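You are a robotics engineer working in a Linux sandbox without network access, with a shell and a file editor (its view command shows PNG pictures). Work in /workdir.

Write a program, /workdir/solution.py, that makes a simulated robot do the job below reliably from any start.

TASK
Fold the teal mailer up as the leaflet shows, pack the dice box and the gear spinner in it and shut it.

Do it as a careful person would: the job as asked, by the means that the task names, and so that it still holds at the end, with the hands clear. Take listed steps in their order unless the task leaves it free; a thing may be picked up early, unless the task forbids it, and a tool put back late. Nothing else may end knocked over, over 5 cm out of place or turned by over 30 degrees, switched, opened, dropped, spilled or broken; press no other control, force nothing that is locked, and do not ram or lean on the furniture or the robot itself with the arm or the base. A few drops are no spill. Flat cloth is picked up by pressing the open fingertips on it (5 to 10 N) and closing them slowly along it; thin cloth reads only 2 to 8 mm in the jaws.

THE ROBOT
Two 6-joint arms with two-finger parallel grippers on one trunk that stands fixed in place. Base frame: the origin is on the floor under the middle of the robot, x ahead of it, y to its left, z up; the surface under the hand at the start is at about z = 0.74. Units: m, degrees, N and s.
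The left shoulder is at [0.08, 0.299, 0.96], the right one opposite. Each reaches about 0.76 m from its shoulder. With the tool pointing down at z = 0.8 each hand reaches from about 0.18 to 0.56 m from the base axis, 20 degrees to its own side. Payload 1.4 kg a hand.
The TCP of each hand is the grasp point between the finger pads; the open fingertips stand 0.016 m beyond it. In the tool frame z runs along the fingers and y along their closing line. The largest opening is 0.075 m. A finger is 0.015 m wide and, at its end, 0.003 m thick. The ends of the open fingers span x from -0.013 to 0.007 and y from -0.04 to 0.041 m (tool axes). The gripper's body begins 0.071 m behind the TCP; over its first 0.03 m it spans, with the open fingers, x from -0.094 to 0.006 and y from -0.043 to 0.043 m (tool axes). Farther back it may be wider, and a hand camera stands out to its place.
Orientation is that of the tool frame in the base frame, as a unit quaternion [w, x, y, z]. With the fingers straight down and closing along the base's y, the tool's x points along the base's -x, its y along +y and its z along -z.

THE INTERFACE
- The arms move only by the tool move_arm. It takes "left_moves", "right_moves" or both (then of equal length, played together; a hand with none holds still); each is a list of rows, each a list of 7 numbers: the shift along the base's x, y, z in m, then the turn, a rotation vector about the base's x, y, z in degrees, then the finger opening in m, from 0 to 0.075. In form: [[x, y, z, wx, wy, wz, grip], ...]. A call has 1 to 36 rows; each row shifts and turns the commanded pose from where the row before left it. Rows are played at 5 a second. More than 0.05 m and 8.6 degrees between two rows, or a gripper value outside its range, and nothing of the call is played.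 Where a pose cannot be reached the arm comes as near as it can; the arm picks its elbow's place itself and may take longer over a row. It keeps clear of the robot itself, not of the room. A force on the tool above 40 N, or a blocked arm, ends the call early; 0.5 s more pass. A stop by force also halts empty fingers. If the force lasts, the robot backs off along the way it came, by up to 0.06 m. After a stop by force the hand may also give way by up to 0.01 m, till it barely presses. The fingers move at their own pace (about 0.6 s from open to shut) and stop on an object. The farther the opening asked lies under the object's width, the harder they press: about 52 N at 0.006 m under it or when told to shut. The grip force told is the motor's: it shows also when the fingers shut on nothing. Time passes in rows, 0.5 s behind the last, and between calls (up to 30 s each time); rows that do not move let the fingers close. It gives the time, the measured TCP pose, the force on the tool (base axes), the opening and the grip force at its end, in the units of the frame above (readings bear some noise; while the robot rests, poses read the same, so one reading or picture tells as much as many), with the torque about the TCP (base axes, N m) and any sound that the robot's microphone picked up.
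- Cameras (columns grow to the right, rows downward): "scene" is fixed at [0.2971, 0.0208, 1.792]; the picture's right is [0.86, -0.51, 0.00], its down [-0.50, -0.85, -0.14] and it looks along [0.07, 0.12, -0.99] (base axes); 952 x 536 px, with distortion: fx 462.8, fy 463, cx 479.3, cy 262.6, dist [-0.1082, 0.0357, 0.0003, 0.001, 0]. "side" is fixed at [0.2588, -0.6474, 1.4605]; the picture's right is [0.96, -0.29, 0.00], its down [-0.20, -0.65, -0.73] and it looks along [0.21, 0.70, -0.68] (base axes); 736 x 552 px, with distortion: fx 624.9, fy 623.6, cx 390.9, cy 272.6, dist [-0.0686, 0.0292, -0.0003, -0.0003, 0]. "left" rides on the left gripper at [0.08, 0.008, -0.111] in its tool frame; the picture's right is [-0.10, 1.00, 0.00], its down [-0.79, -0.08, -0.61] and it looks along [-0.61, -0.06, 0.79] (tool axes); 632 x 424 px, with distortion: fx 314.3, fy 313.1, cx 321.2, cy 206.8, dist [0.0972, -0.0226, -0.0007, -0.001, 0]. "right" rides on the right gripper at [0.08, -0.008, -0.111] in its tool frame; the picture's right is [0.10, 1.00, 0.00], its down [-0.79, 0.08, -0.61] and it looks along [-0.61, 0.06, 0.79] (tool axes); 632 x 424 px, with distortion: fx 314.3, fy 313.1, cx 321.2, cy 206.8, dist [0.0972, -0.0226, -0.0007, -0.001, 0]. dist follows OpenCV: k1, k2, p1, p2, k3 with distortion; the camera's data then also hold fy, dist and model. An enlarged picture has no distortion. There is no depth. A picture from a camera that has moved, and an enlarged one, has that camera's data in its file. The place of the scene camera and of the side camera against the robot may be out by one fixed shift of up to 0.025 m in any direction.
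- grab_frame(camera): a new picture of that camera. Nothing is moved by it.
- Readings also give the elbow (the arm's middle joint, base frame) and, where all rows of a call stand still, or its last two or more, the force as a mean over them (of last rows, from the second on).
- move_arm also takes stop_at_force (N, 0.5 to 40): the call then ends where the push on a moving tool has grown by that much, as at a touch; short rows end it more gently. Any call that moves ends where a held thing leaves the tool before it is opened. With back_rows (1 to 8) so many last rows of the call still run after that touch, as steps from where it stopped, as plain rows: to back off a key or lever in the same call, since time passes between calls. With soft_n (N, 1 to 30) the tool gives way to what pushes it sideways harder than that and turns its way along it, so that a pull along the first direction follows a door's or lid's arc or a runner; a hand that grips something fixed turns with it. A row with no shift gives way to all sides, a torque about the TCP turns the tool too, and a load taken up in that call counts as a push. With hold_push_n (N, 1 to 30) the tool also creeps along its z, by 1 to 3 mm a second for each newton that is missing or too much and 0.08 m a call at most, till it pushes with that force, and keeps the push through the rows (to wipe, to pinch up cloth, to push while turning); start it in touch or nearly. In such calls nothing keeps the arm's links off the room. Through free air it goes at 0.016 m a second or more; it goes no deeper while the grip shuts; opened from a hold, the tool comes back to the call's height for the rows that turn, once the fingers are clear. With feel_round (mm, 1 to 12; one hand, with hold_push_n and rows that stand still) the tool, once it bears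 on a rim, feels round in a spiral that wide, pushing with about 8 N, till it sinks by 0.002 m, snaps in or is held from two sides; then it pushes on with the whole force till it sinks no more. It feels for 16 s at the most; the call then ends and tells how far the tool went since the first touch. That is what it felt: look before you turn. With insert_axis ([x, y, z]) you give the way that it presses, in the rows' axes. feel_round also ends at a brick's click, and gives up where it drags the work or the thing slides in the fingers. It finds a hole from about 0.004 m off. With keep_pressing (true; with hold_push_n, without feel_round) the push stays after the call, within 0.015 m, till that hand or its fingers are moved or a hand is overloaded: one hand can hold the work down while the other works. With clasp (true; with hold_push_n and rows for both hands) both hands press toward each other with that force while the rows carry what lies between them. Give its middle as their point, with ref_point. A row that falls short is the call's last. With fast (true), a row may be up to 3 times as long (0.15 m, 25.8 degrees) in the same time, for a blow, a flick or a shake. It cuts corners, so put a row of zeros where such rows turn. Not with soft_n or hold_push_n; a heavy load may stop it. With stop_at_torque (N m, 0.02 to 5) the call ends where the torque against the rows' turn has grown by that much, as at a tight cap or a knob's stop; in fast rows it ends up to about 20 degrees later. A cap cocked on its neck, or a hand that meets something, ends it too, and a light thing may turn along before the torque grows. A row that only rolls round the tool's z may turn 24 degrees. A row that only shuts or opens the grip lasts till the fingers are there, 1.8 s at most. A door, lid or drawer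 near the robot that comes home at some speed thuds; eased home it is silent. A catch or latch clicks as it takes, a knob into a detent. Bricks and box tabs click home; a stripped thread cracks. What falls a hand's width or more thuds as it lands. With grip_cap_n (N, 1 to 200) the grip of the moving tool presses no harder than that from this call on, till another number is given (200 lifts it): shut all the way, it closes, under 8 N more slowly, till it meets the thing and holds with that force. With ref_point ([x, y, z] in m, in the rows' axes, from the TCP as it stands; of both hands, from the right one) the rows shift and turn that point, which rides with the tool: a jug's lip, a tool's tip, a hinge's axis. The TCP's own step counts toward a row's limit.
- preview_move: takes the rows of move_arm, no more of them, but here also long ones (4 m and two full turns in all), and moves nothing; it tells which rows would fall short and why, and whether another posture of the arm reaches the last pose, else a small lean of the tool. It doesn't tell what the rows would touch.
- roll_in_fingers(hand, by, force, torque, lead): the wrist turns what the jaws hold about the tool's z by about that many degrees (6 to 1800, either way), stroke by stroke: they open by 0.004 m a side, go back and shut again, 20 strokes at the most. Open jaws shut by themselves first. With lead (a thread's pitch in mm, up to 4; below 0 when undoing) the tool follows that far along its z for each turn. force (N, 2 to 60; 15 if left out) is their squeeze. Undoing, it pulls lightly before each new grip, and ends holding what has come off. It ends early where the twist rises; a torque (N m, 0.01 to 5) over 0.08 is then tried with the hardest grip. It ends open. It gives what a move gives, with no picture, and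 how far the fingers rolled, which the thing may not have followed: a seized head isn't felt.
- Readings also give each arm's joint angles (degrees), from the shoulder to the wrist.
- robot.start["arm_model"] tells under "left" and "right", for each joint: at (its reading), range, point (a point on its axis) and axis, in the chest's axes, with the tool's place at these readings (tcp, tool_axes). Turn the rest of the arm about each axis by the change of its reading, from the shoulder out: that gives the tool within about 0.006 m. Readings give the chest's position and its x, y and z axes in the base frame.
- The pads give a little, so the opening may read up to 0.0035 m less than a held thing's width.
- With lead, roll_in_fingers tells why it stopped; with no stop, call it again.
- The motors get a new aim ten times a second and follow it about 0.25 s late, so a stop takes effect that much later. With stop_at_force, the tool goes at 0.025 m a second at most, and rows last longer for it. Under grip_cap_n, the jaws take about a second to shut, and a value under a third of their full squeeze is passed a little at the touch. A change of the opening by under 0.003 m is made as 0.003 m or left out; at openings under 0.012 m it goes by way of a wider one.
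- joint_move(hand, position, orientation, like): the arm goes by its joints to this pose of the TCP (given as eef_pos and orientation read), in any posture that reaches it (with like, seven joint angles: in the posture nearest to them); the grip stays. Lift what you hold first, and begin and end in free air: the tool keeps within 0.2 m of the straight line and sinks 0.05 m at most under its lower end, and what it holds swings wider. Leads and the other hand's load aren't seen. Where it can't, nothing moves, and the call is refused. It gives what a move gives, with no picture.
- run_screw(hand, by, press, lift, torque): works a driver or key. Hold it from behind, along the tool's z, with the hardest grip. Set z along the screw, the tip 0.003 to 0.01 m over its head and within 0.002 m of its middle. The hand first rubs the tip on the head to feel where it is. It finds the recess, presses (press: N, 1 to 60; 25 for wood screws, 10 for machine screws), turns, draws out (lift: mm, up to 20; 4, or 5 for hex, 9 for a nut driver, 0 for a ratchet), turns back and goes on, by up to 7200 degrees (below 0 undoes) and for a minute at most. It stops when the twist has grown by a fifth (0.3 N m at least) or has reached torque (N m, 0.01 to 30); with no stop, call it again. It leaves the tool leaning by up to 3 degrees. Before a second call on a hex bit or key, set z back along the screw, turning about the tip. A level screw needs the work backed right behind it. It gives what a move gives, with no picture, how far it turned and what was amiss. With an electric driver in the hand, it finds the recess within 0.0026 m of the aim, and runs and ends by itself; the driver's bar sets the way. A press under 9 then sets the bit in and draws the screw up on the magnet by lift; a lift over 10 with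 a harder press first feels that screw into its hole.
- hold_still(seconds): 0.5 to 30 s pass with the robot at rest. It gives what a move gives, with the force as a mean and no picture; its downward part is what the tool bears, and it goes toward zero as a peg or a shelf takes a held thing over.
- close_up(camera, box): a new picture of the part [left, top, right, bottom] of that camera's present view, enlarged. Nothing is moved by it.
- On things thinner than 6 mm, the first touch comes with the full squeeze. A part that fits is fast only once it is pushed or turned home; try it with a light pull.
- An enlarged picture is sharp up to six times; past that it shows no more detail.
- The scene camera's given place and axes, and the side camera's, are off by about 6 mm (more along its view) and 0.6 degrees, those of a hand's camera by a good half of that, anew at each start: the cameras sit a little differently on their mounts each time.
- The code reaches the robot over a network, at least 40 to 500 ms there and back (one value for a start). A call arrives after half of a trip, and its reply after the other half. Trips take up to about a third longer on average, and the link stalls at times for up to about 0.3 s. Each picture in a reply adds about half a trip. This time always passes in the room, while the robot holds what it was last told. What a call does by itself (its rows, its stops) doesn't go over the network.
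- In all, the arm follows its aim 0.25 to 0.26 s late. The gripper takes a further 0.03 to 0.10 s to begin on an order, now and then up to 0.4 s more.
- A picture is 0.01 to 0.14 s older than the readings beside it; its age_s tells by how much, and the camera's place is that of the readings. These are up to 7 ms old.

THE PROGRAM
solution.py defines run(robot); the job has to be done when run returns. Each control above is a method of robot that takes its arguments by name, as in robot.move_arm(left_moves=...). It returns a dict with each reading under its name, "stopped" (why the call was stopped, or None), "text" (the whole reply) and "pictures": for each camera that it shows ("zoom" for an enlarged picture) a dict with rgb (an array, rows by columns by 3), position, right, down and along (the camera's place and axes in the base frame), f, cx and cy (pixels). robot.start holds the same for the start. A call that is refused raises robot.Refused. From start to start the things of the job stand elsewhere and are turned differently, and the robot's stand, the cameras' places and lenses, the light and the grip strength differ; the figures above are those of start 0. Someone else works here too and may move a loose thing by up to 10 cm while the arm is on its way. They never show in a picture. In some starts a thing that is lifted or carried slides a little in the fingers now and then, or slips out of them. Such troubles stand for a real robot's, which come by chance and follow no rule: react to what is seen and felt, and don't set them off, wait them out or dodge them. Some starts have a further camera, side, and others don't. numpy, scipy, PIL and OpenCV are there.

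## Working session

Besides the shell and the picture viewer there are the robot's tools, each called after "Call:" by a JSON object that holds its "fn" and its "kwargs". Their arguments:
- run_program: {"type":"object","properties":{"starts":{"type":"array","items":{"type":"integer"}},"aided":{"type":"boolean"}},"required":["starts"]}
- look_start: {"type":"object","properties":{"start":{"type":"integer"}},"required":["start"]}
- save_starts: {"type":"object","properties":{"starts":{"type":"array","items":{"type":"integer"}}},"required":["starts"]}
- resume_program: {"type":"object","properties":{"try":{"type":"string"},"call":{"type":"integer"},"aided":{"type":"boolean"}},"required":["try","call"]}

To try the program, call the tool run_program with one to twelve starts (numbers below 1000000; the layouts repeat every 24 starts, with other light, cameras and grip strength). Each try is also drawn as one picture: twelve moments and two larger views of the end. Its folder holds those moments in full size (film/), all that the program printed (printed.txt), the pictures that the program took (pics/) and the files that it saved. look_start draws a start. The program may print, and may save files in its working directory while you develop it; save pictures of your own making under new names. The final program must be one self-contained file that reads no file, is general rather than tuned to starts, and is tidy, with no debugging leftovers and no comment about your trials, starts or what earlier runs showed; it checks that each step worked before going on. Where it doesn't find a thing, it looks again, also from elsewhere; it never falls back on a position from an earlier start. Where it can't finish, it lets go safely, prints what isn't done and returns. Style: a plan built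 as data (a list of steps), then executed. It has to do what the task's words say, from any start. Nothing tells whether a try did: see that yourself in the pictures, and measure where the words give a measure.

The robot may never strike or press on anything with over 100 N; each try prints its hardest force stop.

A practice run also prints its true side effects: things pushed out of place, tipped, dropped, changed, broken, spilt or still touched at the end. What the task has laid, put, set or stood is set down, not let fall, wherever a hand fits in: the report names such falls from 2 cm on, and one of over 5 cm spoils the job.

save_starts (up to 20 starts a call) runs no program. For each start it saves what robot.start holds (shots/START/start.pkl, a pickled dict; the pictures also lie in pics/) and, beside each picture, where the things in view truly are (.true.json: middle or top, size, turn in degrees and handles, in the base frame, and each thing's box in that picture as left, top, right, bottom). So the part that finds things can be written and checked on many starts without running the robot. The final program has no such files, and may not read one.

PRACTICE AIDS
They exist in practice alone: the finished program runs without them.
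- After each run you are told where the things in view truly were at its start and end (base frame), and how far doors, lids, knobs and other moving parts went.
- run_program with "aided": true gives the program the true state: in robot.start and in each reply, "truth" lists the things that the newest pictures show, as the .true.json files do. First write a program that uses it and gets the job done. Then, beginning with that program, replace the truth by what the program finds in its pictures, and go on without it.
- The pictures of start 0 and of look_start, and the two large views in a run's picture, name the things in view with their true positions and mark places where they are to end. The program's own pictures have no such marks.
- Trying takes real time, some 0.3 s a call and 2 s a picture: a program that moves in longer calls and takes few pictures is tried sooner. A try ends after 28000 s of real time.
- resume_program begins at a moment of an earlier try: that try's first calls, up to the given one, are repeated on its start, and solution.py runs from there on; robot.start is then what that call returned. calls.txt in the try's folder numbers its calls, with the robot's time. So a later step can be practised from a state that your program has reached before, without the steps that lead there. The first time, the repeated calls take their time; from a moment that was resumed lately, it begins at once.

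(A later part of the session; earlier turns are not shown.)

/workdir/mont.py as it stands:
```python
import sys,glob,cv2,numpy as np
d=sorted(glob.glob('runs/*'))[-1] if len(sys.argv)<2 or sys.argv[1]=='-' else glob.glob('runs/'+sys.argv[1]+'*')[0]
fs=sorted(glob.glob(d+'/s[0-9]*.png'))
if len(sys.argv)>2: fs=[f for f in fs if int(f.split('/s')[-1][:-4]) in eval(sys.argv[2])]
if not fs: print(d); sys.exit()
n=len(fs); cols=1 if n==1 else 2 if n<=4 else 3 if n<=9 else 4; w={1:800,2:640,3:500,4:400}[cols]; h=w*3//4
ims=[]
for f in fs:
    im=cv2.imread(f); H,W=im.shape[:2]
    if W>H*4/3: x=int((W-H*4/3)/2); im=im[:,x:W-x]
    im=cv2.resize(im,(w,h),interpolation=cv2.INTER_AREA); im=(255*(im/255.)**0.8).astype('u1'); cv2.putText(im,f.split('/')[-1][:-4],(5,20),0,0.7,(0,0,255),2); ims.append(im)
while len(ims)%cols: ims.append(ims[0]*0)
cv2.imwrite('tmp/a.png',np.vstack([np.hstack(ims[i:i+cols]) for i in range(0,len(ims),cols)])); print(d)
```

View /workdir/tmp/a.png

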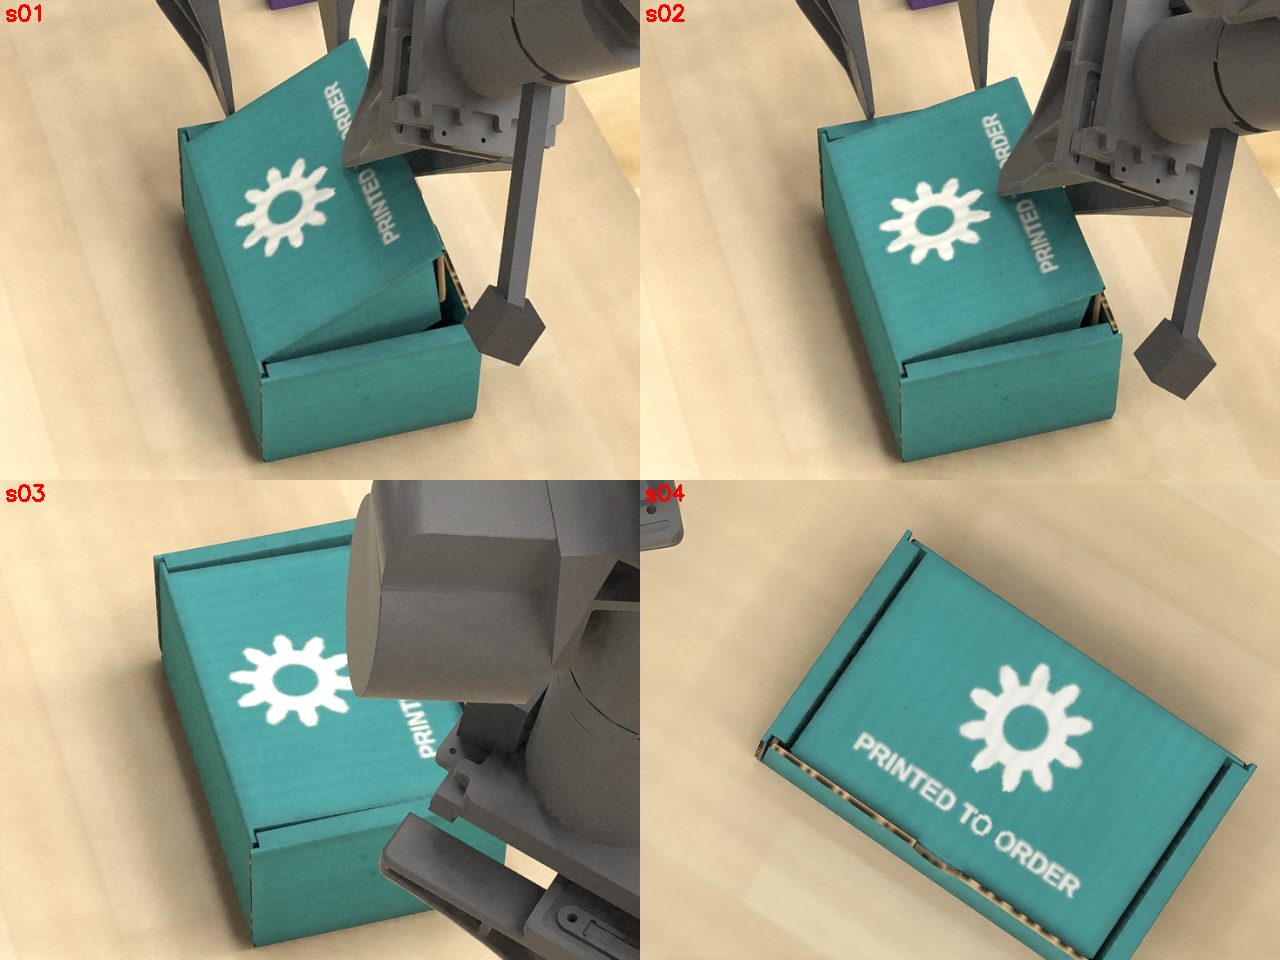

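```bash
cd /workdir && wc -l dev/*.py && cat mk.sh rl.sh && cat dev/core.py
```

```text
  478 dev/core.py
   97 dev/dbg.py
  125 dev/dbg_old.py
   67 dev/job.py
   25 dev/kin.py
   39 dev/lib0.py
   26 dev/lib1.py
   49 dev/model.py
  107 dev/off.py
  144 dev/sim.py
  432 dev/steps.py
   58 dev/vis0.py
 1647 total
cat dev/core.py dev/model.py dev/job.py dev/steps.py dev/dbg.py exp/$1.py > solution.py; echo "run=guard(run)" >> solution.py
d=$(python3 mont.py "$@"); echo $d; grep -v '^$' $d/log.txt | cut -c1-260
import cv2
import numpy as np
from scipy.spatial.transform import Rotation, Slerp

MM = 0.001
TABLE = 0.74
SIDES = ("left", "right")
JOINTS = [0, 1, 3, 4, 5, 6]


def turn(vector):
    """Rotation matrix of a rotation vector in degrees."""
    return Rotation.from_rotvec(np.radians(np.asarray(vector, float))).as_matrix()


def turn_of(matrix):
    """Rotation vector in degrees of a rotation matrix."""
    return np.degrees(Rotation.from_matrix(matrix).as_rotvec())


def frame(rotation=None, place=(0, 0, 0)):
    T = np.eye(4)
    if rotation is not None:
        T[:3, :3] = rotation
    T[:3, 3] = place
    return T


def inverse(T):
    return frame(T[:3, :3].T, -T[:3, :3].T @ T[:3, 3])


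def apply(T, points):
    return np.asarray(points, float) @ T[:3, :3].T + T[:3, 3]


def orthonormal(matrix):
    u, _, v = np.linalg.svd(matrix)
    return u @ v


def blend(A, B, t):
    return frame(turn(t * turn_of(B[:3, :3] @ A[:3, :3].T)) @ A[:3, :3], A[:3, 3] + t * (B[:3, 3] - A[:3, 3]))


def gap(A, B):
    """Shift (m) and turn (rad) that take pose B to pose A."""
    return np.r_[A[:3, 3] - B[:3, 3], np.radians(turn_of(A[:3, :3] @ B[:3, :3].T))]


def nudged(T, step):
    return frame(turn(np.degrees(step[3:])) @ T[:3, :3], T[:3, 3] + step[:3])


# ---------------------------------------------------------------- cameras

class View:
    """A picture with its lens and the camera's pose."""

    def __init__(self, picture):
        self.rgb = picture["rgb"]
        self.f = np.array([picture["f"], picture.get("fy", picture["f"])], float)
        self.c = np.array([picture["cx"], picture["cy"]], float)
        self.dist = np.array(picture.get("dist", np.zeros(5)), float)
        self.pose = frame(orthonormal(np.c_[picture["right"], picture["down"], picture["along"]]), picture["position"])
        self.smooth = cv2.GaussianBlur(self.rgb.astype("f4"), (0, 0), 0.7)

    def project(self, points, pose=None):
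        pose = self.pose if pose is None else pose
        d = (np.asarray(points, float) - pose[:3, 3]) @ pose[:3, :3]
        z = np.maximum(d[..., 2], 1e-3)
        x, y = d[..., 0] / z, d[..., 1] / z
        k1, k2, p1, p2, k3 = self.dist
        r2 = np.minimum(x * x + y * y, 3.0)
        k = 1 + r2 * (k1 + r2 * (k2 + r2 * k3))
        return np.stack([x * k + 2 * p1 * x * y + p2 * (r2 + 2 * x * x),
                         y * k + p1 * (r2 + 2 * y * y) + 2 * p2 * x * y], -1) * self.f + self.c

    def on_level(self, pixels, z):
        """The points at height z that these pixels show."""
        K = np.array([[self.f[0], 0, self.c[0]], [0, self.f[1], self.c[1]], [0, 0, 1]])
        xy = cv2.undistortPoints(np.asarray(pixels, float).reshape(-1, 1, 2), K, self.dist).reshape(-1, 2)
        rays = np.c_[xy, np.ones(len(xy))] @ self.pose[:3, :3].T
        return self.pose[:3, 3] + rays * ((z - self.pose[2, 3]) / rays[:, 2:])

    def sample(self, pixels, image=None):
        pixels = np.clip(pixels, -1e4, 1e4).astype("f4")
        return cv2.remap(self.smooth if image is None else image, pixels[..., 0], pixels[..., 1],
                         cv2.INTER_LINEAR, borderValue=(np.nan,) * 3)


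def tealness(rgb):
    return (rgb[..., 1] + rgb[..., 2]) / 2 - rgb[..., 0]


def edge_normals(view, points, along, outward, pose=None):
    """Pixels of edge points and the edges' outward unit normals in the picture."""
    uv = view.project(points, pose)
    t = view.project(points + along * MM, pose) - uv
    n = np.c_[-t[:, 1], t[:, 0]] / (np.linalg.norm(t, axis=1)[:, None] + 1e-9)
    side = ((view.project(points + outward * MM, pose) - uv) * n).sum(1)
    return uv, n * np.where(side < 0, -1, 1)[:, None]


def peak(score):
    """Index of each row's maximum, to a fraction, and its height."""
    i = np.arange(len(score))
    k = np.clip(score.argmax(1), 1, score.shape[1] - 2)
    a, b, c = score[i, k - 1], score[i, k], score[i, k + 1]
    part = np.where((a > 0) & (c > 0), 0.5 * (a - c) / np.minimum(a - 2 * b + c, -1e-6), 0)
    return k + np.clip(part, -1, 1), b


def pose_jacobian(view, points, normals, centre, pose=None):
    """Pixels that the points move along their normals for a shift and a turn about centre."""
    uv = view.project(points, pose)
    moves = [np.broadcast_to(e, points.shape) for e in np.eye(3)] + [np.cross(e, points - centre) for e in np.eye(3)]
    return np.stack([((view.project(points + 1e-4 * m, pose) - uv) * normals).sum(1) * 1e4 for m in moves], 1)


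FINGER_EDGES = [  # from, to (x, y beyond the pad, z in mm), number of points, outward direction
    ((5.06, 3.93, 13), (4.85, 7.29, -5), 8, (0, 1, 0)),
    ((4.99, 9.14, -13), (4.82, 19.8, -38), 10, (0, 1, 0)),
    ((1.98, 0.45, 16.17), (-5.02, 0.48, 16.14), 3, (0, -1, 0)),
    ((-10.32, 0.57, 11.98), (-21.47, 0.76, 0), 6, (0, -1, 0)),
    ((-25.09, 1.08, -4.02), (-43.5, 2.38, -24.03), 8, (0, -1, 0)),
    ((5.1, 1.0, 16.02), (5.1, 1.8, 16.02), 3, (1, 0, 1)),
]


def fit_mount(views, mount):
    """The hand camera's pose in the tool frame, from the outline of the wide open fingers."""
    points, along, outward = [], [], []
    for sign in (1, -1):
        for a, b, n, out in FINGER_EDGES:
            flip = np.array([1, sign, 1])
            points += list((np.linspace(a, b, n) + [0, 37.5, 0]) * flip * MM)
            along += [np.subtract(b, a) * flip / np.linalg.norm(np.subtract(b, a))] * n
            outward += [np.multiply(out, flip)] * n
    points, along, outward = np.array(points), np.array(along), np.array(outward, float)
    view = views[0]
    light = np.max([v.smooth.mean(2) for v in views], 0)
    prior = np.diag(1 / np.r_[[3 * MM] * 3, [np.radians(0.3)] * 3] ** 2)
    tool = frame(None, mount[:3, 3])
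    start = tool
    for reach in (22, 18, 14, 10, 8, 6, 4, 3, 3, 3):
        camera = frame(mount[:3, :3])
        local = apply(frame(tool[:3, :3], tool[:3, 3] - 2 * start[:3, 3]), np.zeros(3))
        here = (points - start[:3, 3]) @ tool[:3, :3].T + local + start[:3, 3]
        uv, n = edge_normals(view, here, along, outward, camera)
        steps = np.arange(-reach - 1, reach + 1.01, 0.5)
        profile = view.sample(uv[:, None] + steps[None, :, None] * n[:, None], light)
        k, height = peak(np.nan_to_num(profile[:, 4:] - profile[:, :-4]))
        miss = -reach + 0.5 * k
        J = pose_jacobian(view, here, n, local + start[:3, 3], camera)
        step = np.zeros(6)
        for _ in range(5):
            w = (height > 8) / (1 + ((miss - J @ step) / (reach / 6)) ** 2) / (reach / 8) ** 2
            step = np.linalg.solve(J.T @ (J * w[:, None]) + prior, J.T @ (w * miss) - prior @ gap(tool, start))
        tool = nudged(tool, step)
    seen = frame(tool[:3, :3], tool[:3, 3] - start[:3, 3] - tool[:3, :3] @ start[:3, 3])
    return inverse(seen) @ frame(mount[:3, :3]), float(np.median(np.abs(miss)))


# ---------------------------------------------------------------- the flat blank

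HALF_OUTLINE = [
    (0, 266.2), (45.1, 266.2), (53.4, 264.6), (60.8, 259.8), (65.6, 252.4), (67.3, 244), (67.3, 212), (72.7, 212),
    (72.7, 205.1), (123.5, 186.7), (123.5, 157.3), (115.7, 145.2), (106.2, 133.5), (97.6, 125.5), (88.9, 120), (82, 117),
    (72.8, 115.3), (72.6, 112.7), (80.4, 112.5), (80.4, 110.1), (102.3, 108.7), (126.9, 94.5), (126.9, 58.8),
    (122.9, 54.8), (80.6, 54.8), (80.6, 51.9), (83.8, 51.4), (89.7, 52.9), (144.9, 52.9), (145.3, 48.6), (209.6, 45.6),
    (209.6, 10.1), (212.5, 8.1), (212.5, -8.1), (209.6, -10.1), (209.6, -45.6), (145.3, -48.6), (144.9, -52.9),
    (89.7, -52.9), (83.8, -51.4), (80.6, -51.9), (80.6, -54.8), (122.9, -54.8), (126.9, -58.8), (126.9, -94.5),
    (102.3, -108.7), (80.4, -110.1), (80.4, -112.2), (11.3, -112.2), (9.8, -107.1), (5.4, -102.6), (0, -101.2)]
OUTLINE = np.array(HALF_OUTLINE + [(-x, y) for x, y in HALF_OUTLINE[-2:0:-1]]) * MM
CARD = 2.7 * MM


def outline_points():
    points, along = [], []
    for a, b in zip(OUTLINE, np.roll(OUTLINE, -1, 0)):
        length = np.linalg.norm(b - a)
        t = (b - a) / length
        for s in np.linspace(2 * MM, length - 2 * MM, int(length / (4 * MM))):
            x, y = np.abs(a + t * s) / MM
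            if not (78 < x < 129 and 50 < y < 56) and x < 210:
                points.append([*(a + t * s), CARD])
                along.append([*t, 0])
    along = np.array(along)
    return np.array(points), along, np.cross([0, 0, 1], along)


RIM = outline_points()


def fit_blank(view, pose, reaches=(30, 20, 12, 8, 5, 3, 3), level=False):
    """Fit the flat blank's pose to its outline: pose, number of edge points, their miss in pixels."""
    teal = tealness(view.smooth)
    share = teal / (view.smooth.mean(2) + 10)
    stiff = np.array([1e4, 1e4, 1e14, 1e14, 1e14, 1e3] if level else [1e4] * 3 + [1e3] * 3)
    for reach in reaches:
        points = apply(pose, RIM[0])
        uv, n = edge_normals(view, points, RIM[1] @ pose[:3, :3].T, RIM[2] @ pose[:3, :3].T)
        steps = np.arange(-reach - 3, reach + 3.01, 0.5)
        line = uv[:, None] + steps[None, :, None] * n[:, None]
        value, part = view.sample(line, teal), view.sample(line, share)
        fall = np.where((part[:, :-12] > 0.25) & (part[:, 12:] < -0.03), value[:, 4:-8] - value[:, 8:-4], -1)
        k, height = peak(np.nan_to_num(fall, nan=-1))
        good = (height > 5) & ((points - view.pose[:3, 3]) @ view.pose[:3, 2] > 0.03)
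        sight = view.pose[:3, 3] - points
        facing = (sight * (RIM[2] @ pose[:3, :3].T)).sum(1) / np.linalg.norm(sight, axis=1)
        miss = -reach + 0.5 * k - 0.57 * np.maximum(facing, 0)
        J = pose_jacobian(view, points, n, pose[:3, 3])
        step = np.zeros(6)
        for _ in range(5):
            w = good / (1 + ((miss - J @ step) / max(0.5, reach / 6)) ** 2)
            step = np.linalg.solve(J.T @ (J * w[:, None]) + np.diag(stiff), J.T @ (w * miss))
        pose = nudged(pose, step)
    left = np.abs(miss - J @ step)[good]
    return pose, int((left < 1).sum()), float(np.median(left)) if len(left) else 9.0


# ---------------------------------------------------------------- the arms

class Arm:
    """Kinematics of one arm, with what has been learnt about the errors of its readings."""

    STIFFNESS = np.array([80, 80, 80, 10, 10, 10.0])
    MASSES = (1.47, 0.98, 0.47, 0.4, 0.6)
    ERROR_MEAN = np.r_[np.zeros(6), [0.05] * 6, [0.15] * 6, -0.14, [-0.04] * 5]
    ERROR_SPREAD = np.r_[0.7, 0.7, 0.7, 2, 2, 2, 0.01, 0.08, 0.15, 0.3, 0.6, 0.6, [0.1] * 6, [0.04] * 6]
    TOOL_SPREAD = np.r_[[1.5 * MM] * 3, [np.radians(0.2)] * 3]

    def __init__(self, start, side):
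        model = start["arm_model"][side]
        chest = frame(orthonormal(np.array(start["chest axes"]).T), start["chest position"])
        self.side = side
        self.q0 = np.radians(np.array(model["at"])[JOINTS])
        self.limits = np.radians(np.array(model["range"])[JOINTS])
        self.axes = np.array(model["axis"])[JOINTS] @ chest[:3, :3].T
        self.axes /= np.linalg.norm(self.axes, axis=1)[:, None]
        self.points = apply(chest, np.array(model["point"])[JOINTS])
        self.home = chest @ frame(orthonormal(np.array(model["tool_axes"]).T), model["tcp"])
        self.cross = [np.cross(np.eye(3), a) for a in self.axes]
        self.errors = self.ERROR_MEAN.copy()
        self.tool = np.zeros(6)
        self.heading = np.zeros(6)
        self.lead = np.radians(np.outer([-1, 1], [0.17, 0.6, 0.4, 0.2, 0.35, 0.25]))
        self.q = self.q0.copy()
        self.read(start)
        self.mount = inverse(self.reading) @ View(start["pictures"][side]).pose
        self.aim = self.reading
        self.goal = self.q.copy()
        self.push = np.zeros(6)
        self.load = np.zeros(6)
        self.grip = min(start[side + "_width"], 0.075)

    def chain(self, q):
        """Tool pose, joint axes and points on them."""
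        R, t = np.eye(3), np.zeros(3)
        axes, points = np.empty((6, 3)), np.empty((6, 3))
        for i, (d, K) in enumerate(zip(q - self.q0, self.cross)):
            axes[i], points[i] = R @ self.axes[i], R @ self.points[i] + t
            R = R @ (np.eye(3) + np.sin(d) * K + (1 - np.cos(d)) * K @ K)
            t = points[i] - R @ self.points[i]
        return frame(R, t) @ self.home, axes, points

    def jacobian(self, q):
        T, axes, points = self.chain(q)
        return T, np.vstack([np.cross(axes, T[:3, 3] - points).T, axes.T])

    def features(self, q, heading):
        """What each joint's error depends on: nothing, the torque that it bears, its sign, the last motion."""
        T, axes, p = self.chain(q)
        centres = np.array([(p[1] + p[2]) / 2, (p[2] + p[3]) / 2, p[4], p[5], apply(T, [-0.043, 0, -0.08])])
        torque = -np.cross(axes, T[:3, 3] - p) @ self.load[:3] - axes @ self.load[3:]
        for j in range(1, 6):
            arm = (np.array(self.MASSES[j - 1:])[:, None] * (centres[j - 1:] - p[j])).sum(0)
            torque[j] += 9.81 * (axes[j, 1] * arm[0] - axes[j, 0] * arm[1])
        return np.array([np.ones(6), torque, np.tanh(torque / 0.1), heading])

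    def joint_error(self, q, heading):
        return np.radians((self.features(q, heading) * self.errors.reshape(4, 6)).sum(0))

    def true_pose(self, q, heading):
        return self.chain(q + self.joint_error(q, heading))[0] @ nudged(np.eye(4), self.tool)

    def solve(self, T, q, steps=40):
        """Joint angles near q that put the bare chain at T, and what is left over in m."""
        weight = np.array([1, 1, 1, 0.2, 0.2, 0.2])
        for _ in range(steps):
            now, J = self.jacobian(q)
            e, J = gap(T, now) * weight, J * weight[:, None]
            if np.abs(e).max() < 2e-5:
                break
            d = np.linalg.solve(J.T @ J + 1e-4 * np.eye(6), J.T @ e)
            q = np.clip(q + d * min(1, 0.4 / (np.abs(d).max() + 1e-12)), self.limits[:, 0], self.limits[:, 1])
        return q, float(np.linalg.norm(e))

    def joints_for(self, T, q, heading):
        """The joint readings at which the tool truly is at T."""
        error = self.joint_error(q, heading)
        q, left = self.solve(T @ inverse(nudged(np.eye(4), self.tool)), q + error)
        return q - self.joint_error(q - error, heading), left

    def strain(self, q, load):
        """How far the joints have to be led for the tool to exert this force and torque."""
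        return self.jacobian(q)[1].T @ load / self.STIFFNESS

    def read(self, reply):
        w, x, y, z = reply[self.side + "_orientation"]
        self.reading = frame(Rotation.from_quat([x, y, z, w]).as_matrix(), reply[self.side + "_eef_pos"])
        q = np.radians(np.array(reply[self.side + "_joint angles"])[JOINTS])
        self.heading = np.clip(self.heading + np.degrees(q - self.q) / 0.15, -1, 1)
        self.q = q
        self.force = np.array(reply[self.side + "_force"])
        self.width = reply[self.side + "_width"]

    @property
    def pose(self):
        return self.true_pose(self.q, self.heading)


def calibrate(arms, sightings, mailers):
    """Fit both arms' errors and the mailer's poses to (side, joints, heading, mailer index, tool pose on the mailer)."""
    size = 30
    n = 2 * size + 3 * len(mailers)
    spread = np.r_[np.tile(np.r_[Arm.ERROR_SPREAD, Arm.TOOL_SPREAD], 2), [0.1, 0.1, 0.3] * len(mailers)]
    noise = np.r_[[0.7 * MM] * 3, [np.radians(0.13)] * 3]
    for _ in range(4):
        now = np.r_[np.concatenate([np.r_[arms[s].errors - Arm.ERROR_MEAN, arms[s].tool] for s in SIDES]), np.zeros(n - 2 * size)]
        H, g, misses = np.diag(1 / spread ** 2), -now / spread ** 2, []
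        for side, q, heading, index, seen in sightings:
            arm, at = arms[side], size * SIDES.index(side)
            T, M = arm.true_pose(q, heading), mailers[index]
            joint = arm.jacobian(q + arm.joint_error(q, heading))[1]
            J = np.zeros((6, n))
            J[:, at:at + 24] = np.hstack([joint * np.radians(f) for f in arm.features(q, heading)])
            J[:3, at + 24:at + 27] = J[3:, at + 27:at + 30] = T[:3, :3]
            k = 2 * size + 3 * index
            J[0, k] = J[1, k + 1] = J[5, k + 2] = -1
            J[:3, k + 2] = -np.cross([0, 0, 1], T[:3, 3] - M[:3, 3])
            miss = gap(M @ seen, T)
            w = 1 / noise ** 2 / (1 + np.mean((miss / noise) ** 2) / 9) ** 0.5
            H += J.T @ (J * w[:, None])
            g += J.T @ (w * miss)
            misses.append(miss)
        step = np.linalg.solve(H, g)
        for i, side in enumerate(SIDES):
            arms[side].errors += step[size * i:size * i + 24]
            arms[side].tool += step[size * i + 24:size * i + 30]
        for i, (x, y, a) in enumerate(step[2 * size:].reshape(-1, 3)):
            mailers[i] = nudged(mailers[i], np.array([x, y, 0, 0, 0, a]))
    return np.array(misses)


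class Way:
    """A waypoint: the tool's pose (None: stay), the opening, and a force to exert at a point of the tool."""

    def __init__(self, pose=None, grip=None, force=(0, 0, 0), point=(0, 0, 0.016), rows=1):
        self.pose, self.grip, self.rows = pose, grip, rows
        self.force, self.point = np.array(force, float), np.array(point, float)


class Rig:
    """Both arms, moved by true tool poses."""

    def __init__(self, robot):
        self.robot = robot
        self.arms = {side: Arm(robot.start, side) for side in SIDES}
        self.reply = robot.start

    def call(self, name, **arguments):
        self.reply = getattr(self.robot, name)(**arguments)
        if "left_eef_pos" in self.reply:
            for arm in self.arms.values():
                arm.read(self.reply)
        return self.reply

    def look(self, camera):
        view = View(self.call("grab_frame", camera=camera)["pictures"][camera])
        if camera in SIDES:
            view.pose = self.arms[camera].pose @ self.arms[camera].mount
        return view

    def rows(self, arm, poses, grips, loads):
        """Rows through true poses; each joint is led by what its friction takes."""
        rows, q, heading, before = [], arm.goal, arm.heading, (arm.aim, arm.grip, arm.push, arm.load)
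        for T, grip, arm.load in zip(poses, grips, loads):
            new, left = arm.joints_for(T, q, heading)
            if left > 0.003:
                arm.aim, arm.grip, arm.push, arm.load = before
                raise OutOfReach(f"the {arm.side} hand cannot reach {T[:3, 3].round(3)}")
            heading = np.clip(heading + np.degrees(new - q) / 0.15, -1, 1)
            arm.push = np.clip(arm.push + 8 * (new - q), arm.lead[0], arm.lead[1])
            q = new
            rows += self.rows_to(arm, q + arm.push + arm.strain(q, arm.load), grip)
        arm.goal = q
        return rows

    def rows_to(self, arm, q, grip):
        aim = arm.chain(np.clip(q, arm.limits[:, 0], arm.limits[:, 1]))[0]
        step = gap(aim, arm.aim)
        arm.aim, arm.grip = aim, grip
        n = int(max(np.linalg.norm(step[:3]) / 0.049, np.degrees(np.linalg.norm(step[3:])) / 8.5)) + 1
        return [[float(v) for v in (*step[:3] / n, *np.degrees(step[3:]) / n, grip)]] * n

    def play(self, rows, **options):
        n = max(len(r) for r in rows.values())
        rows = {s: r + [[0.0] * 6 + [self.arms[s].grip]] * (n - len(r)) for s, r in rows.items()}
        for i in range(0, n, 36):
            reply = self.call("move_arm", **{s + "_moves": r[i:i + 36] for s, r in rows.items()}, **options)
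            if reply["stopped"] or "out of reach" in reply["text"]:
                self.take_up(rows)
                return False
        return True

    def take_up(self, moved):
        """A stop leaves both hands slack where they are; one that was holding the work takes up its aim again."""
        rows = {}
        for side, arm in self.arms.items():
            arm.aim = arm.reading
            if side in moved:
                arm.goal, arm.push, arm.load = arm.q.copy(), np.zeros(6), np.zeros(6)
            else:
                rows[side + "_moves"] = self.rows_to(arm, arm.goal + arm.push + arm.strain(arm.goal, arm.load), arm.grip)
        if rows:
            self.call("move_arm", **rows)

    def move(self, paths, speed=0.15, **options):
        """paths: for each hand a list of ways; the hands pass their waypoints together."""
        arms = {s: self.arms[s] for s in paths}
        last = {s: (a.true_pose(a.goal, a.heading), a.grip, a.load) for s, a in arms.items()}
        poses, grips, loads = ({s: [] for s in paths} for _ in range(3))
        for i in range(max(len(p) for p in paths.values())):
            ends, pivots, n = {}, {}, 1
            for s, path in paths.items():
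                way = path[min(i, len(path) - 1)]
                T = last[s][0] if way.pose is None else way.pose
                load = np.r_[way.force, np.cross(T[:3, :3] @ way.point, way.force)]
                ends[s], pivots[s] = (T, last[s][1] if way.grip is None else way.grip, load), frame(None, way.point)
                step = gap(T @ pivots[s], last[s][0] @ pivots[s])
                length, angle = np.linalg.norm(step[:3]), np.linalg.norm(step[3:])
                n = max(n, way.rows, int(max(length, 0.12 * angle) / (speed / 5) + 0.999), int(np.degrees(angle) / 7.5) + 1)
            for s, pivot in pivots.items():
                poses[s] += [blend(last[s][0] @ pivot, ends[s][0] @ pivot, k / n) @ inverse(pivot) for k in range(1, n + 1)]
                grips[s] += [ends[s][1]] * n
                loads[s] += list(np.linspace(last[s][2], ends[s][2], n + 1)[1:])
            last = ends
        return self.play({s: self.rows(arms[s], poses[s], grips[s], loads[s]) for s in paths}, **options)

    def settle(self, sides, within=1.0 * MM, tries=3):
        """In free air: bring the hands to their goals against the joints' friction."""
        for _ in range(tries):
            rows = {}
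            for side in sides:
                arm = self.arms[side]
                miss = arm.goal - arm.q
                J = arm.jacobian(arm.q)[1]
                if np.linalg.norm(J[:3] @ miss) < within and np.abs(miss).max() < np.radians(0.6):
                    continue
                held = arm.push + miss
                width = arm.lead[1] - arm.lead[0]
                for j in range(6):
                    way = int(arm.heading[j] > 0)
                    if abs(arm.heading[j]) > 0.99 and abs(arm.push[j] - arm.lead[way, j]) < 1e-4:
                        arm.lead[way, j] = held[j]
                        arm.lead[1 - way, j] = held[j] + (width[j] if way == 0 else -width[j])
                    if abs(miss[j]) > np.radians(0.08):
                        arm.push[j] = arm.lead[int(miss[j] > 0), j]
                rows[side] = self.rows_to(arm, arm.goal + arm.push, arm.grip)
            if not rows:
                return
            self.play(rows)


class OutOfReach(Exception):
    pass
```

```bash
cd /workdir && cat dev/model.py dev/job.py dev/dbg.py
```

```text
# ---------------------------------------------------------------- the mailer's panels

def panel_table():
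    """Each panel's parent, a point of its crease, the way it extends from there and its outline, in mm on the flat blank."""
    def both(half):
        return half + [(-x, y) for x, y in half[::-1]]

    table = {
        "base": (None, (0, 0), (0, 1), both([(83.2, -51.5), (83.2, 51.5)])),
        "front": ("base", (0, -51.5), (0, -1), both([(0.1, -101.2), (5.4, -102.6), (9.8, -107.1), (11.3, -112.2), (80.4, -112.2), (80.4, -51.5)])),
        "back": ("base", (0, 51.5), (0, 1), both([(80.4, 51.5), (80.4, 112.5)])),
        "lid": ("back", (0, 112.5), (0, 1), both([(72.6, 112.5), (72.6, 212.1)])),
        "tuck": ("lid", (0, 212.1), (0, 1), both([(67.3, 212.1), (67.3, 244), (65.6, 252.4), (60.8, 259.8), (53.4, 264.6), (45.1, 266.2)]))}
    ear = [(79.85, 54.8), (122.9, 54.8), (126.9, 58.8), (126.9, 94.5), (102.3, 108.7), (79.85, 110.1)]
    wing = [(72.1, 115.3), (82, 117), (88.9, 120), (97.6, 125.5), (106.2, 133.5), (115.7, 145.2), (123.5, 157.3), (123.5, 186.7), (72.1, 205.1)]
    sided = {
        "front ear": ("front", 79.85, [(x, -y) for x, y in ear[::-1]]),
        "back ear": ("back", 79.85, ear),
        "wing": ("lid", 72.1, wing),
        "outer": ("base", 83.2, [(83.2, -51.4), (89.7, -52.9), (144.4, -52.9), (144.4, 52.9), (89.7, 52.9), (83.2, 51.4)]),
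        "top": ("outer", 144.4, [(144.4, -48.6), (151.1, -48.3), (151.1, 48.3), (144.4, 48.6)]),
        "inner": ("top", 151.1, [(151.1, -48.3), (209.6, -45.6), (209.6, 45.6), (151.1, 48.3)])}
    for side, s in (("left", -1), ("right", 1)):
        for name, (parent, x, outline) in sided.items():
            parent = f"{side} {parent}" if parent in sided else parent
            table[f"{side} {name}"] = (parent, (s * x, 0), (s, 0), [(s * u, v) for u, v in outline[::s]])
    return table


PANELS = panel_table()
CREASES = [name for name in PANELS if name != "base"]


def crease_line(name):
    """A point on a panel's crease and the axis that it folds about, on the flat blank."""
    _, (x, y), (u, v), _ = PANELS[name]
    return np.array([x * MM, y * MM, CARD / 2]), np.array([v, -u, 0.0])


def panel_poses(pose, angles):
    """For each panel, the move that takes it from the flat blank to where it is."""
    poses = {"base": pose}
    for name in CREASES:
        point, axis = crease_line(name)
        R = turn(axis * angles.get(name, 0))
        poses[name] = poses[PANELS[name][0]] @ frame(R, point - R @ point)
    return poses


# ---------------------------------------------------------------- moves in the mailer's frame
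# x runs to the mailer's right, y toward its lid; places are in mm. Moves are written for the
# right hand (side 1) and mirrored for the left hand (side -1).

HAND = {1: "right", -1: "left"}
TIP = (-1, 0, 16)


def tool(yaw, roll=0, pitch=0):
    """Fingers down with the camera toward yaw, then turned about the tool's x and y."""
    return turn([0, 0, yaw]) @ np.diag([1.0, -1, -1]) @ turn([roll, 0, 0]) @ turn([0, pitch, 0])


def at(place, rotation, point=TIP, grip=None, force=(0, 0, 0), rows=1, on=None):
    """A waypoint that puts a point of the tool at a place of the mailer, or of a folded panel (on)."""
    pose = frame(rotation, (np.array(place, float) - rotation @ point) * MM)
    return Way(pose if on is None else on @ pose, None if grip is None else grip * MM, force, np.array(point) * MM, rows)


def stay(grip=None, force=(0, 0, 0), point=TIP, rows=1):
    return Way(None, None if grip is None else grip * MM, force, np.array(point) * MM, rows)


def full(name):
    return name if name in PANELS else "right " + name.replace("_", " ")


def folded(name, **angles):
    """A panel's pose in the mailer's frame; the keywords name creases on the right side."""
    return panel_poses(np.eye(4), {full(k): v for k, v in angles.items()})[full(name)]


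def turning(angles, rotations):
    """The tool's rotation as a function of a flap's angle, through the given ones."""
    between = Slerp(angles, Rotation.from_matrix(np.array(rotations)))
    return lambda angle: between(np.clip(angle, angles[0], angles[-1])).as_matrix()


def cos_sin(angle):
    return np.cos(np.radians(angle)), np.sin(np.radians(angle))


class Job(Rig):
    """The hands at work on the mailer, whose pose and crease angles are as last seen."""

    def placed(self, side, way):
        across, swap = np.diag([side, 1, 1, 1.0]), np.diag([1, side, 1, 1.0])
        pose = None if way.pose is None else self.pose @ across @ way.pose @ swap
        return Way(pose, way.grip, self.pose[:3, :3] @ (way.force * [side, 1, 1]), way.point * [1, side, 1], way.rows)

    def do(self, paths, speed=0.15, **options):
        return self.move({HAND[s]: [self.placed(s, way) for way in path] for s, path in paths.items()}, speed, **options)

    def where(self, side, point=TIP):
        """Where a point of the tool is now, mirrored like the moves."""
        T = inverse(self.pose) @ self.arms[HAND[side]].pose
        return apply(T, np.multiply(point, [1, side, 1]) * MM) * [side, 1, 1] / MM

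    def angle(self, name, side=1):
        return self.angles[name if name in PANELS else f"{HAND[side]} {name}"]

    def panel(self, side, name, **angles):
        """A panel's pose as last seen, or with other crease angles, mirrored like the moves."""
        seen = {crease: self.angle(crease.replace("right ", ""), side) for crease in CREASES if "left" not in crease}
        return folded(name, **{**seen, **angles})

import pickle, os, time, glob
from PIL import Image
np.set_printoptions(precision=4, suppress=True, linewidth=200)
LOG=open('log.txt','w') if __name__!='offline' else None
def log(*a):
    LOG.write(' '.join(str(x) for x in a)+'\n'); LOG.flush()
def short(n): return ''.join(w[0] for w in n.split()) if ' ' in n else n
def show(a): return ' '.join(f'{short(k)}={v:.0f}' for k,v in a.items() if abs(v)>1.5)
def true_angles(truth):
    return {t['name'][12:].replace(' wall top',' top').replace(' wall','').replace('lid wing','wing').replace('tuck flap','tuck'):t['now'] for t in truth if 'now' in t}
def fine_truth(truth):
    m=[t for t in truth if t['name']=='teal mailer']
    if not m: return None
    m=m[0]; R=turn([0,0,m['yaw']])[:2,:2]
    ref={'right outer wall':(83.2,0),'left outer wall':(-83.2,0),'front wall':(0,-51.5),'back wall':(0,51.5)}
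    A=[(0,0)]; B=[m['centre'][:2]]
    for t in truth:
        if t['name'][12:] in ref: A.append(np.array(ref[t['name'][12:]])*MM); B.append(t['pivot'][:2])
    A=np.array(A,float); B=np.array(B,float); a=(A-A.mean(0))@R.T; c=B-B.mean(0)
    d=(a[:,0]*c[:,1]-a[:,1]*c[:,0]).sum()/((a*a).sum()+0.01); R=turn([0,0,m['yaw']+np.degrees(d)])
    return frame(R,[*(B.mean(0)-R[:2,:2]@A.mean(0)),0.74])
STD=('stops so far','time','left_','right_','chest','left joints allow','right joints allow','taken')
class Spy:
    def __init__(s,robot,n=0): s._r=robot; s.start=robot.start; s.Refused=robot.Refused; s.n=n; s.truth=robot.start.get('truth',[]); s.t=0
    def __getattr__(s,name):
        def f(**kw):
            r=getattr(s._r,name)(**kw); s.n+=1; s.truth=r.get('truth',s.truth); s.t=r.get('time',s.t)
            ex=[l for l in r['text'].split('\n') if not l.startswith(STD) and name not in('close_up','preview_move')]
            if ex or r['stopped']: log('   !!',s.n,name,r['stopped'] or '',' / '.join(ex)[:300])
            return r
        return f
def pack(o):
    if type(o).__module__==Rig.__module__: return {'__cls':type(o).__name__,'d':pack(o.__dict__)}
    if isinstance(o,dict): return {k:pack(v) for k,v in o.items()}
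    if isinstance(o,(list,tuple)): return type(o)(pack(v) for v in o)
    return o
def unpack(o):
    if isinstance(o,dict) and '__cls' in o:
        c=globals()[o['__cls']]; x=c.__new__(c); x.__dict__.update(unpack(o['d'])); return x
    if isinstance(o,dict): return {k:unpack(v) for k,v in o.items()}
    if isinstance(o,(list,tuple)): return type(o)(unpack(v) for v in o)
    return o
class Dev(Job):
    nsnap=0; snaps=()
    def call(s,name,**kw):
        r=Rig.call(s,name,**kw); s.known={**getattr(s,'known',{}),**true_angles(s.robot.truth)}; os.makedirs('ck',exist_ok=True)
        pickle.dump((s.robot.n,s.robot.truth,pack({k:v for k,v in s.__dict__.items() if k not in('robot','fixed','reply','snaps')})),open(f'ck/{s.robot.n}.pkl','wb'))
        return r
    def see(s,*a,**k):
        T=None
        for c in('left','right','side','scene'):
            s.call('grab_frame',camera=c); X=fine_truth(s.robot.truth); T=T if X is None else X
        s.pose=s.D@T; s.angles={c:s.known.get(c,0) for c in CREASES}
    def note(s,tag):
        T=fine_truth(s.robot.truth); D=np.eye(4) if T is None else inverse(s.pose)@s.D@T; m=[t for t in s.robot.truth if t['name']=='teal mailer']
        F=lambda h:(s.arms[h].force@s.pose[:3,:3]).round(0)
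        now=true_angles(s.robot.truth); old=s.__dict__.setdefault('told',{}); ch={k:v for k,v in now.items() if abs(v-old.get(k,0))>0.9}; old.update(ch); V=lambda v:','.join(str(int(round(x))) for x in v); H=''
        for sd,h in HAND.items():
            p=s.where(sd)
            if np.abs(p-old.get(h,0)).max()>2 and p[0]<225: H+=f" {h[0].upper()}({V(p)}) F({V(F(h))}) w{s.arms[h].width/MM:.0f}"; old[h]=p
        z=[(round(t['centre'][2]*1000-741),t['tilt']) for t in m]
        log(f"\n[{s.robot.n}] {s.robot.t:.0f}s {tag}: {' '.join(f'{short(k)}={v:.0f}' for k,v in ch.items())} | d{V([*D[:2,3]/MM,turn_of(D[:3,:3])[2]])}{'' if z==[(0,0)] else z}{H}")
        for t,*a in s.snaps:
            if t==tag: s.snap(*a)
    def trace(s,p,goal,angle):
        v=s.where(p.side,p.point)-p.hinge; LOG.write(f'{goal:.0f}>{angle:.0f} f{p.force:.1f} r{np.linalg.norm(np.cross(v,p.axis)):.0f}; ')
    def snap(s,cam,p=(0,0,50),half=170):
        s.nsnap+=1
        if cam in SIDES: r=s.call('grab_frame',camera=cam); rgb=r['pictures'][cam]['rgb']
        else:
            v=s.fixed[cam]; P=apply(s.pose,np.array(p)*MM); u=v.project(P); hp=half*MM*v.f[0]/np.linalg.norm(P-v.pose[:3,3]); H,W=v.rgb.shape[:2]
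            r=s.call('close_up',camera=cam,box=[int(max(0,u[0]-hp)),int(max(0,u[1]-hp*.75)),int(min(W,u[0]+hp)),int(min(H,u[1]+hp*.75))]); rgb=r['pictures']['zoom']['rgb']
        Image.fromarray(rgb).save(f's{s.nsnap:02d}.png'); LOG.write(f'snap{s.nsnap} ')
def resume(robot,run,n):
    d=glob.glob(f'/workdir/runs/{run}*')[0]; s=Dev.__new__(Dev)
    if run=='010':
        s.__dict__.update(unpack(pickle.load(open(d+'/ck_cal.pkl','rb'))[1])); truth=[]; s.pose=s.M; s.D=s.M@inverse(frame(turn([0,0,-84.8]),[0.38,0.0372,0.74]))
        for a in s.arms.values(): a.load=np.zeros(6)
    else:
        m=max(k for k in (int(os.path.basename(f)[:-4]) for f in glob.glob(d+'/ck/*.pkl')) if k<=n)
        _,truth,st=pickle.load(open(f'{d}/ck/{m}.pkl','rb')); s.__dict__.update(unpack(st))
    s.robot=Spy(robot,n); s.robot.truth=truth; s.nsnap=0
    s0=pickle.load(open(f'/workdir/shots/{int(d.split("start")[-1])}/start.pkl','rb')); s.fixed={c:View(s0['pictures'][c]) for c in('scene','side') if c in s0['pictures']}
    return s
def place(x,y,yaw): return frame(turn([0,0,yaw]),[x,y,TABLE])
def spring(b,h):
    "force the tool exerts (mailer axes), from the joint lag"
    a=b.arms[h]; qc,_=a.solve(a.aim,a.q); tau=(qc-a.q-a.push)*a.STIFFNESS; T,J=a.jacobian(a.q); Jp=J[:3]+np.cross(J[3:].T,0.016*T[:3,2]).T
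    w=1/np.array([.3,.8,.6,.05,.06,.05]); return (np.linalg.lstsq(Jp.T*w[:,None],tau*w,rcond=None)[0]@b.pose[:3,:3]).round(1)

def guard(f):
    def g(robot):
        import traceback
        try: f(robot)
        except Exception as e: log('CRASH',repr(e),[(x.name,x.lineno) for x in traceback.extract_tb(e.__traceback__)][1:])
    return g
```

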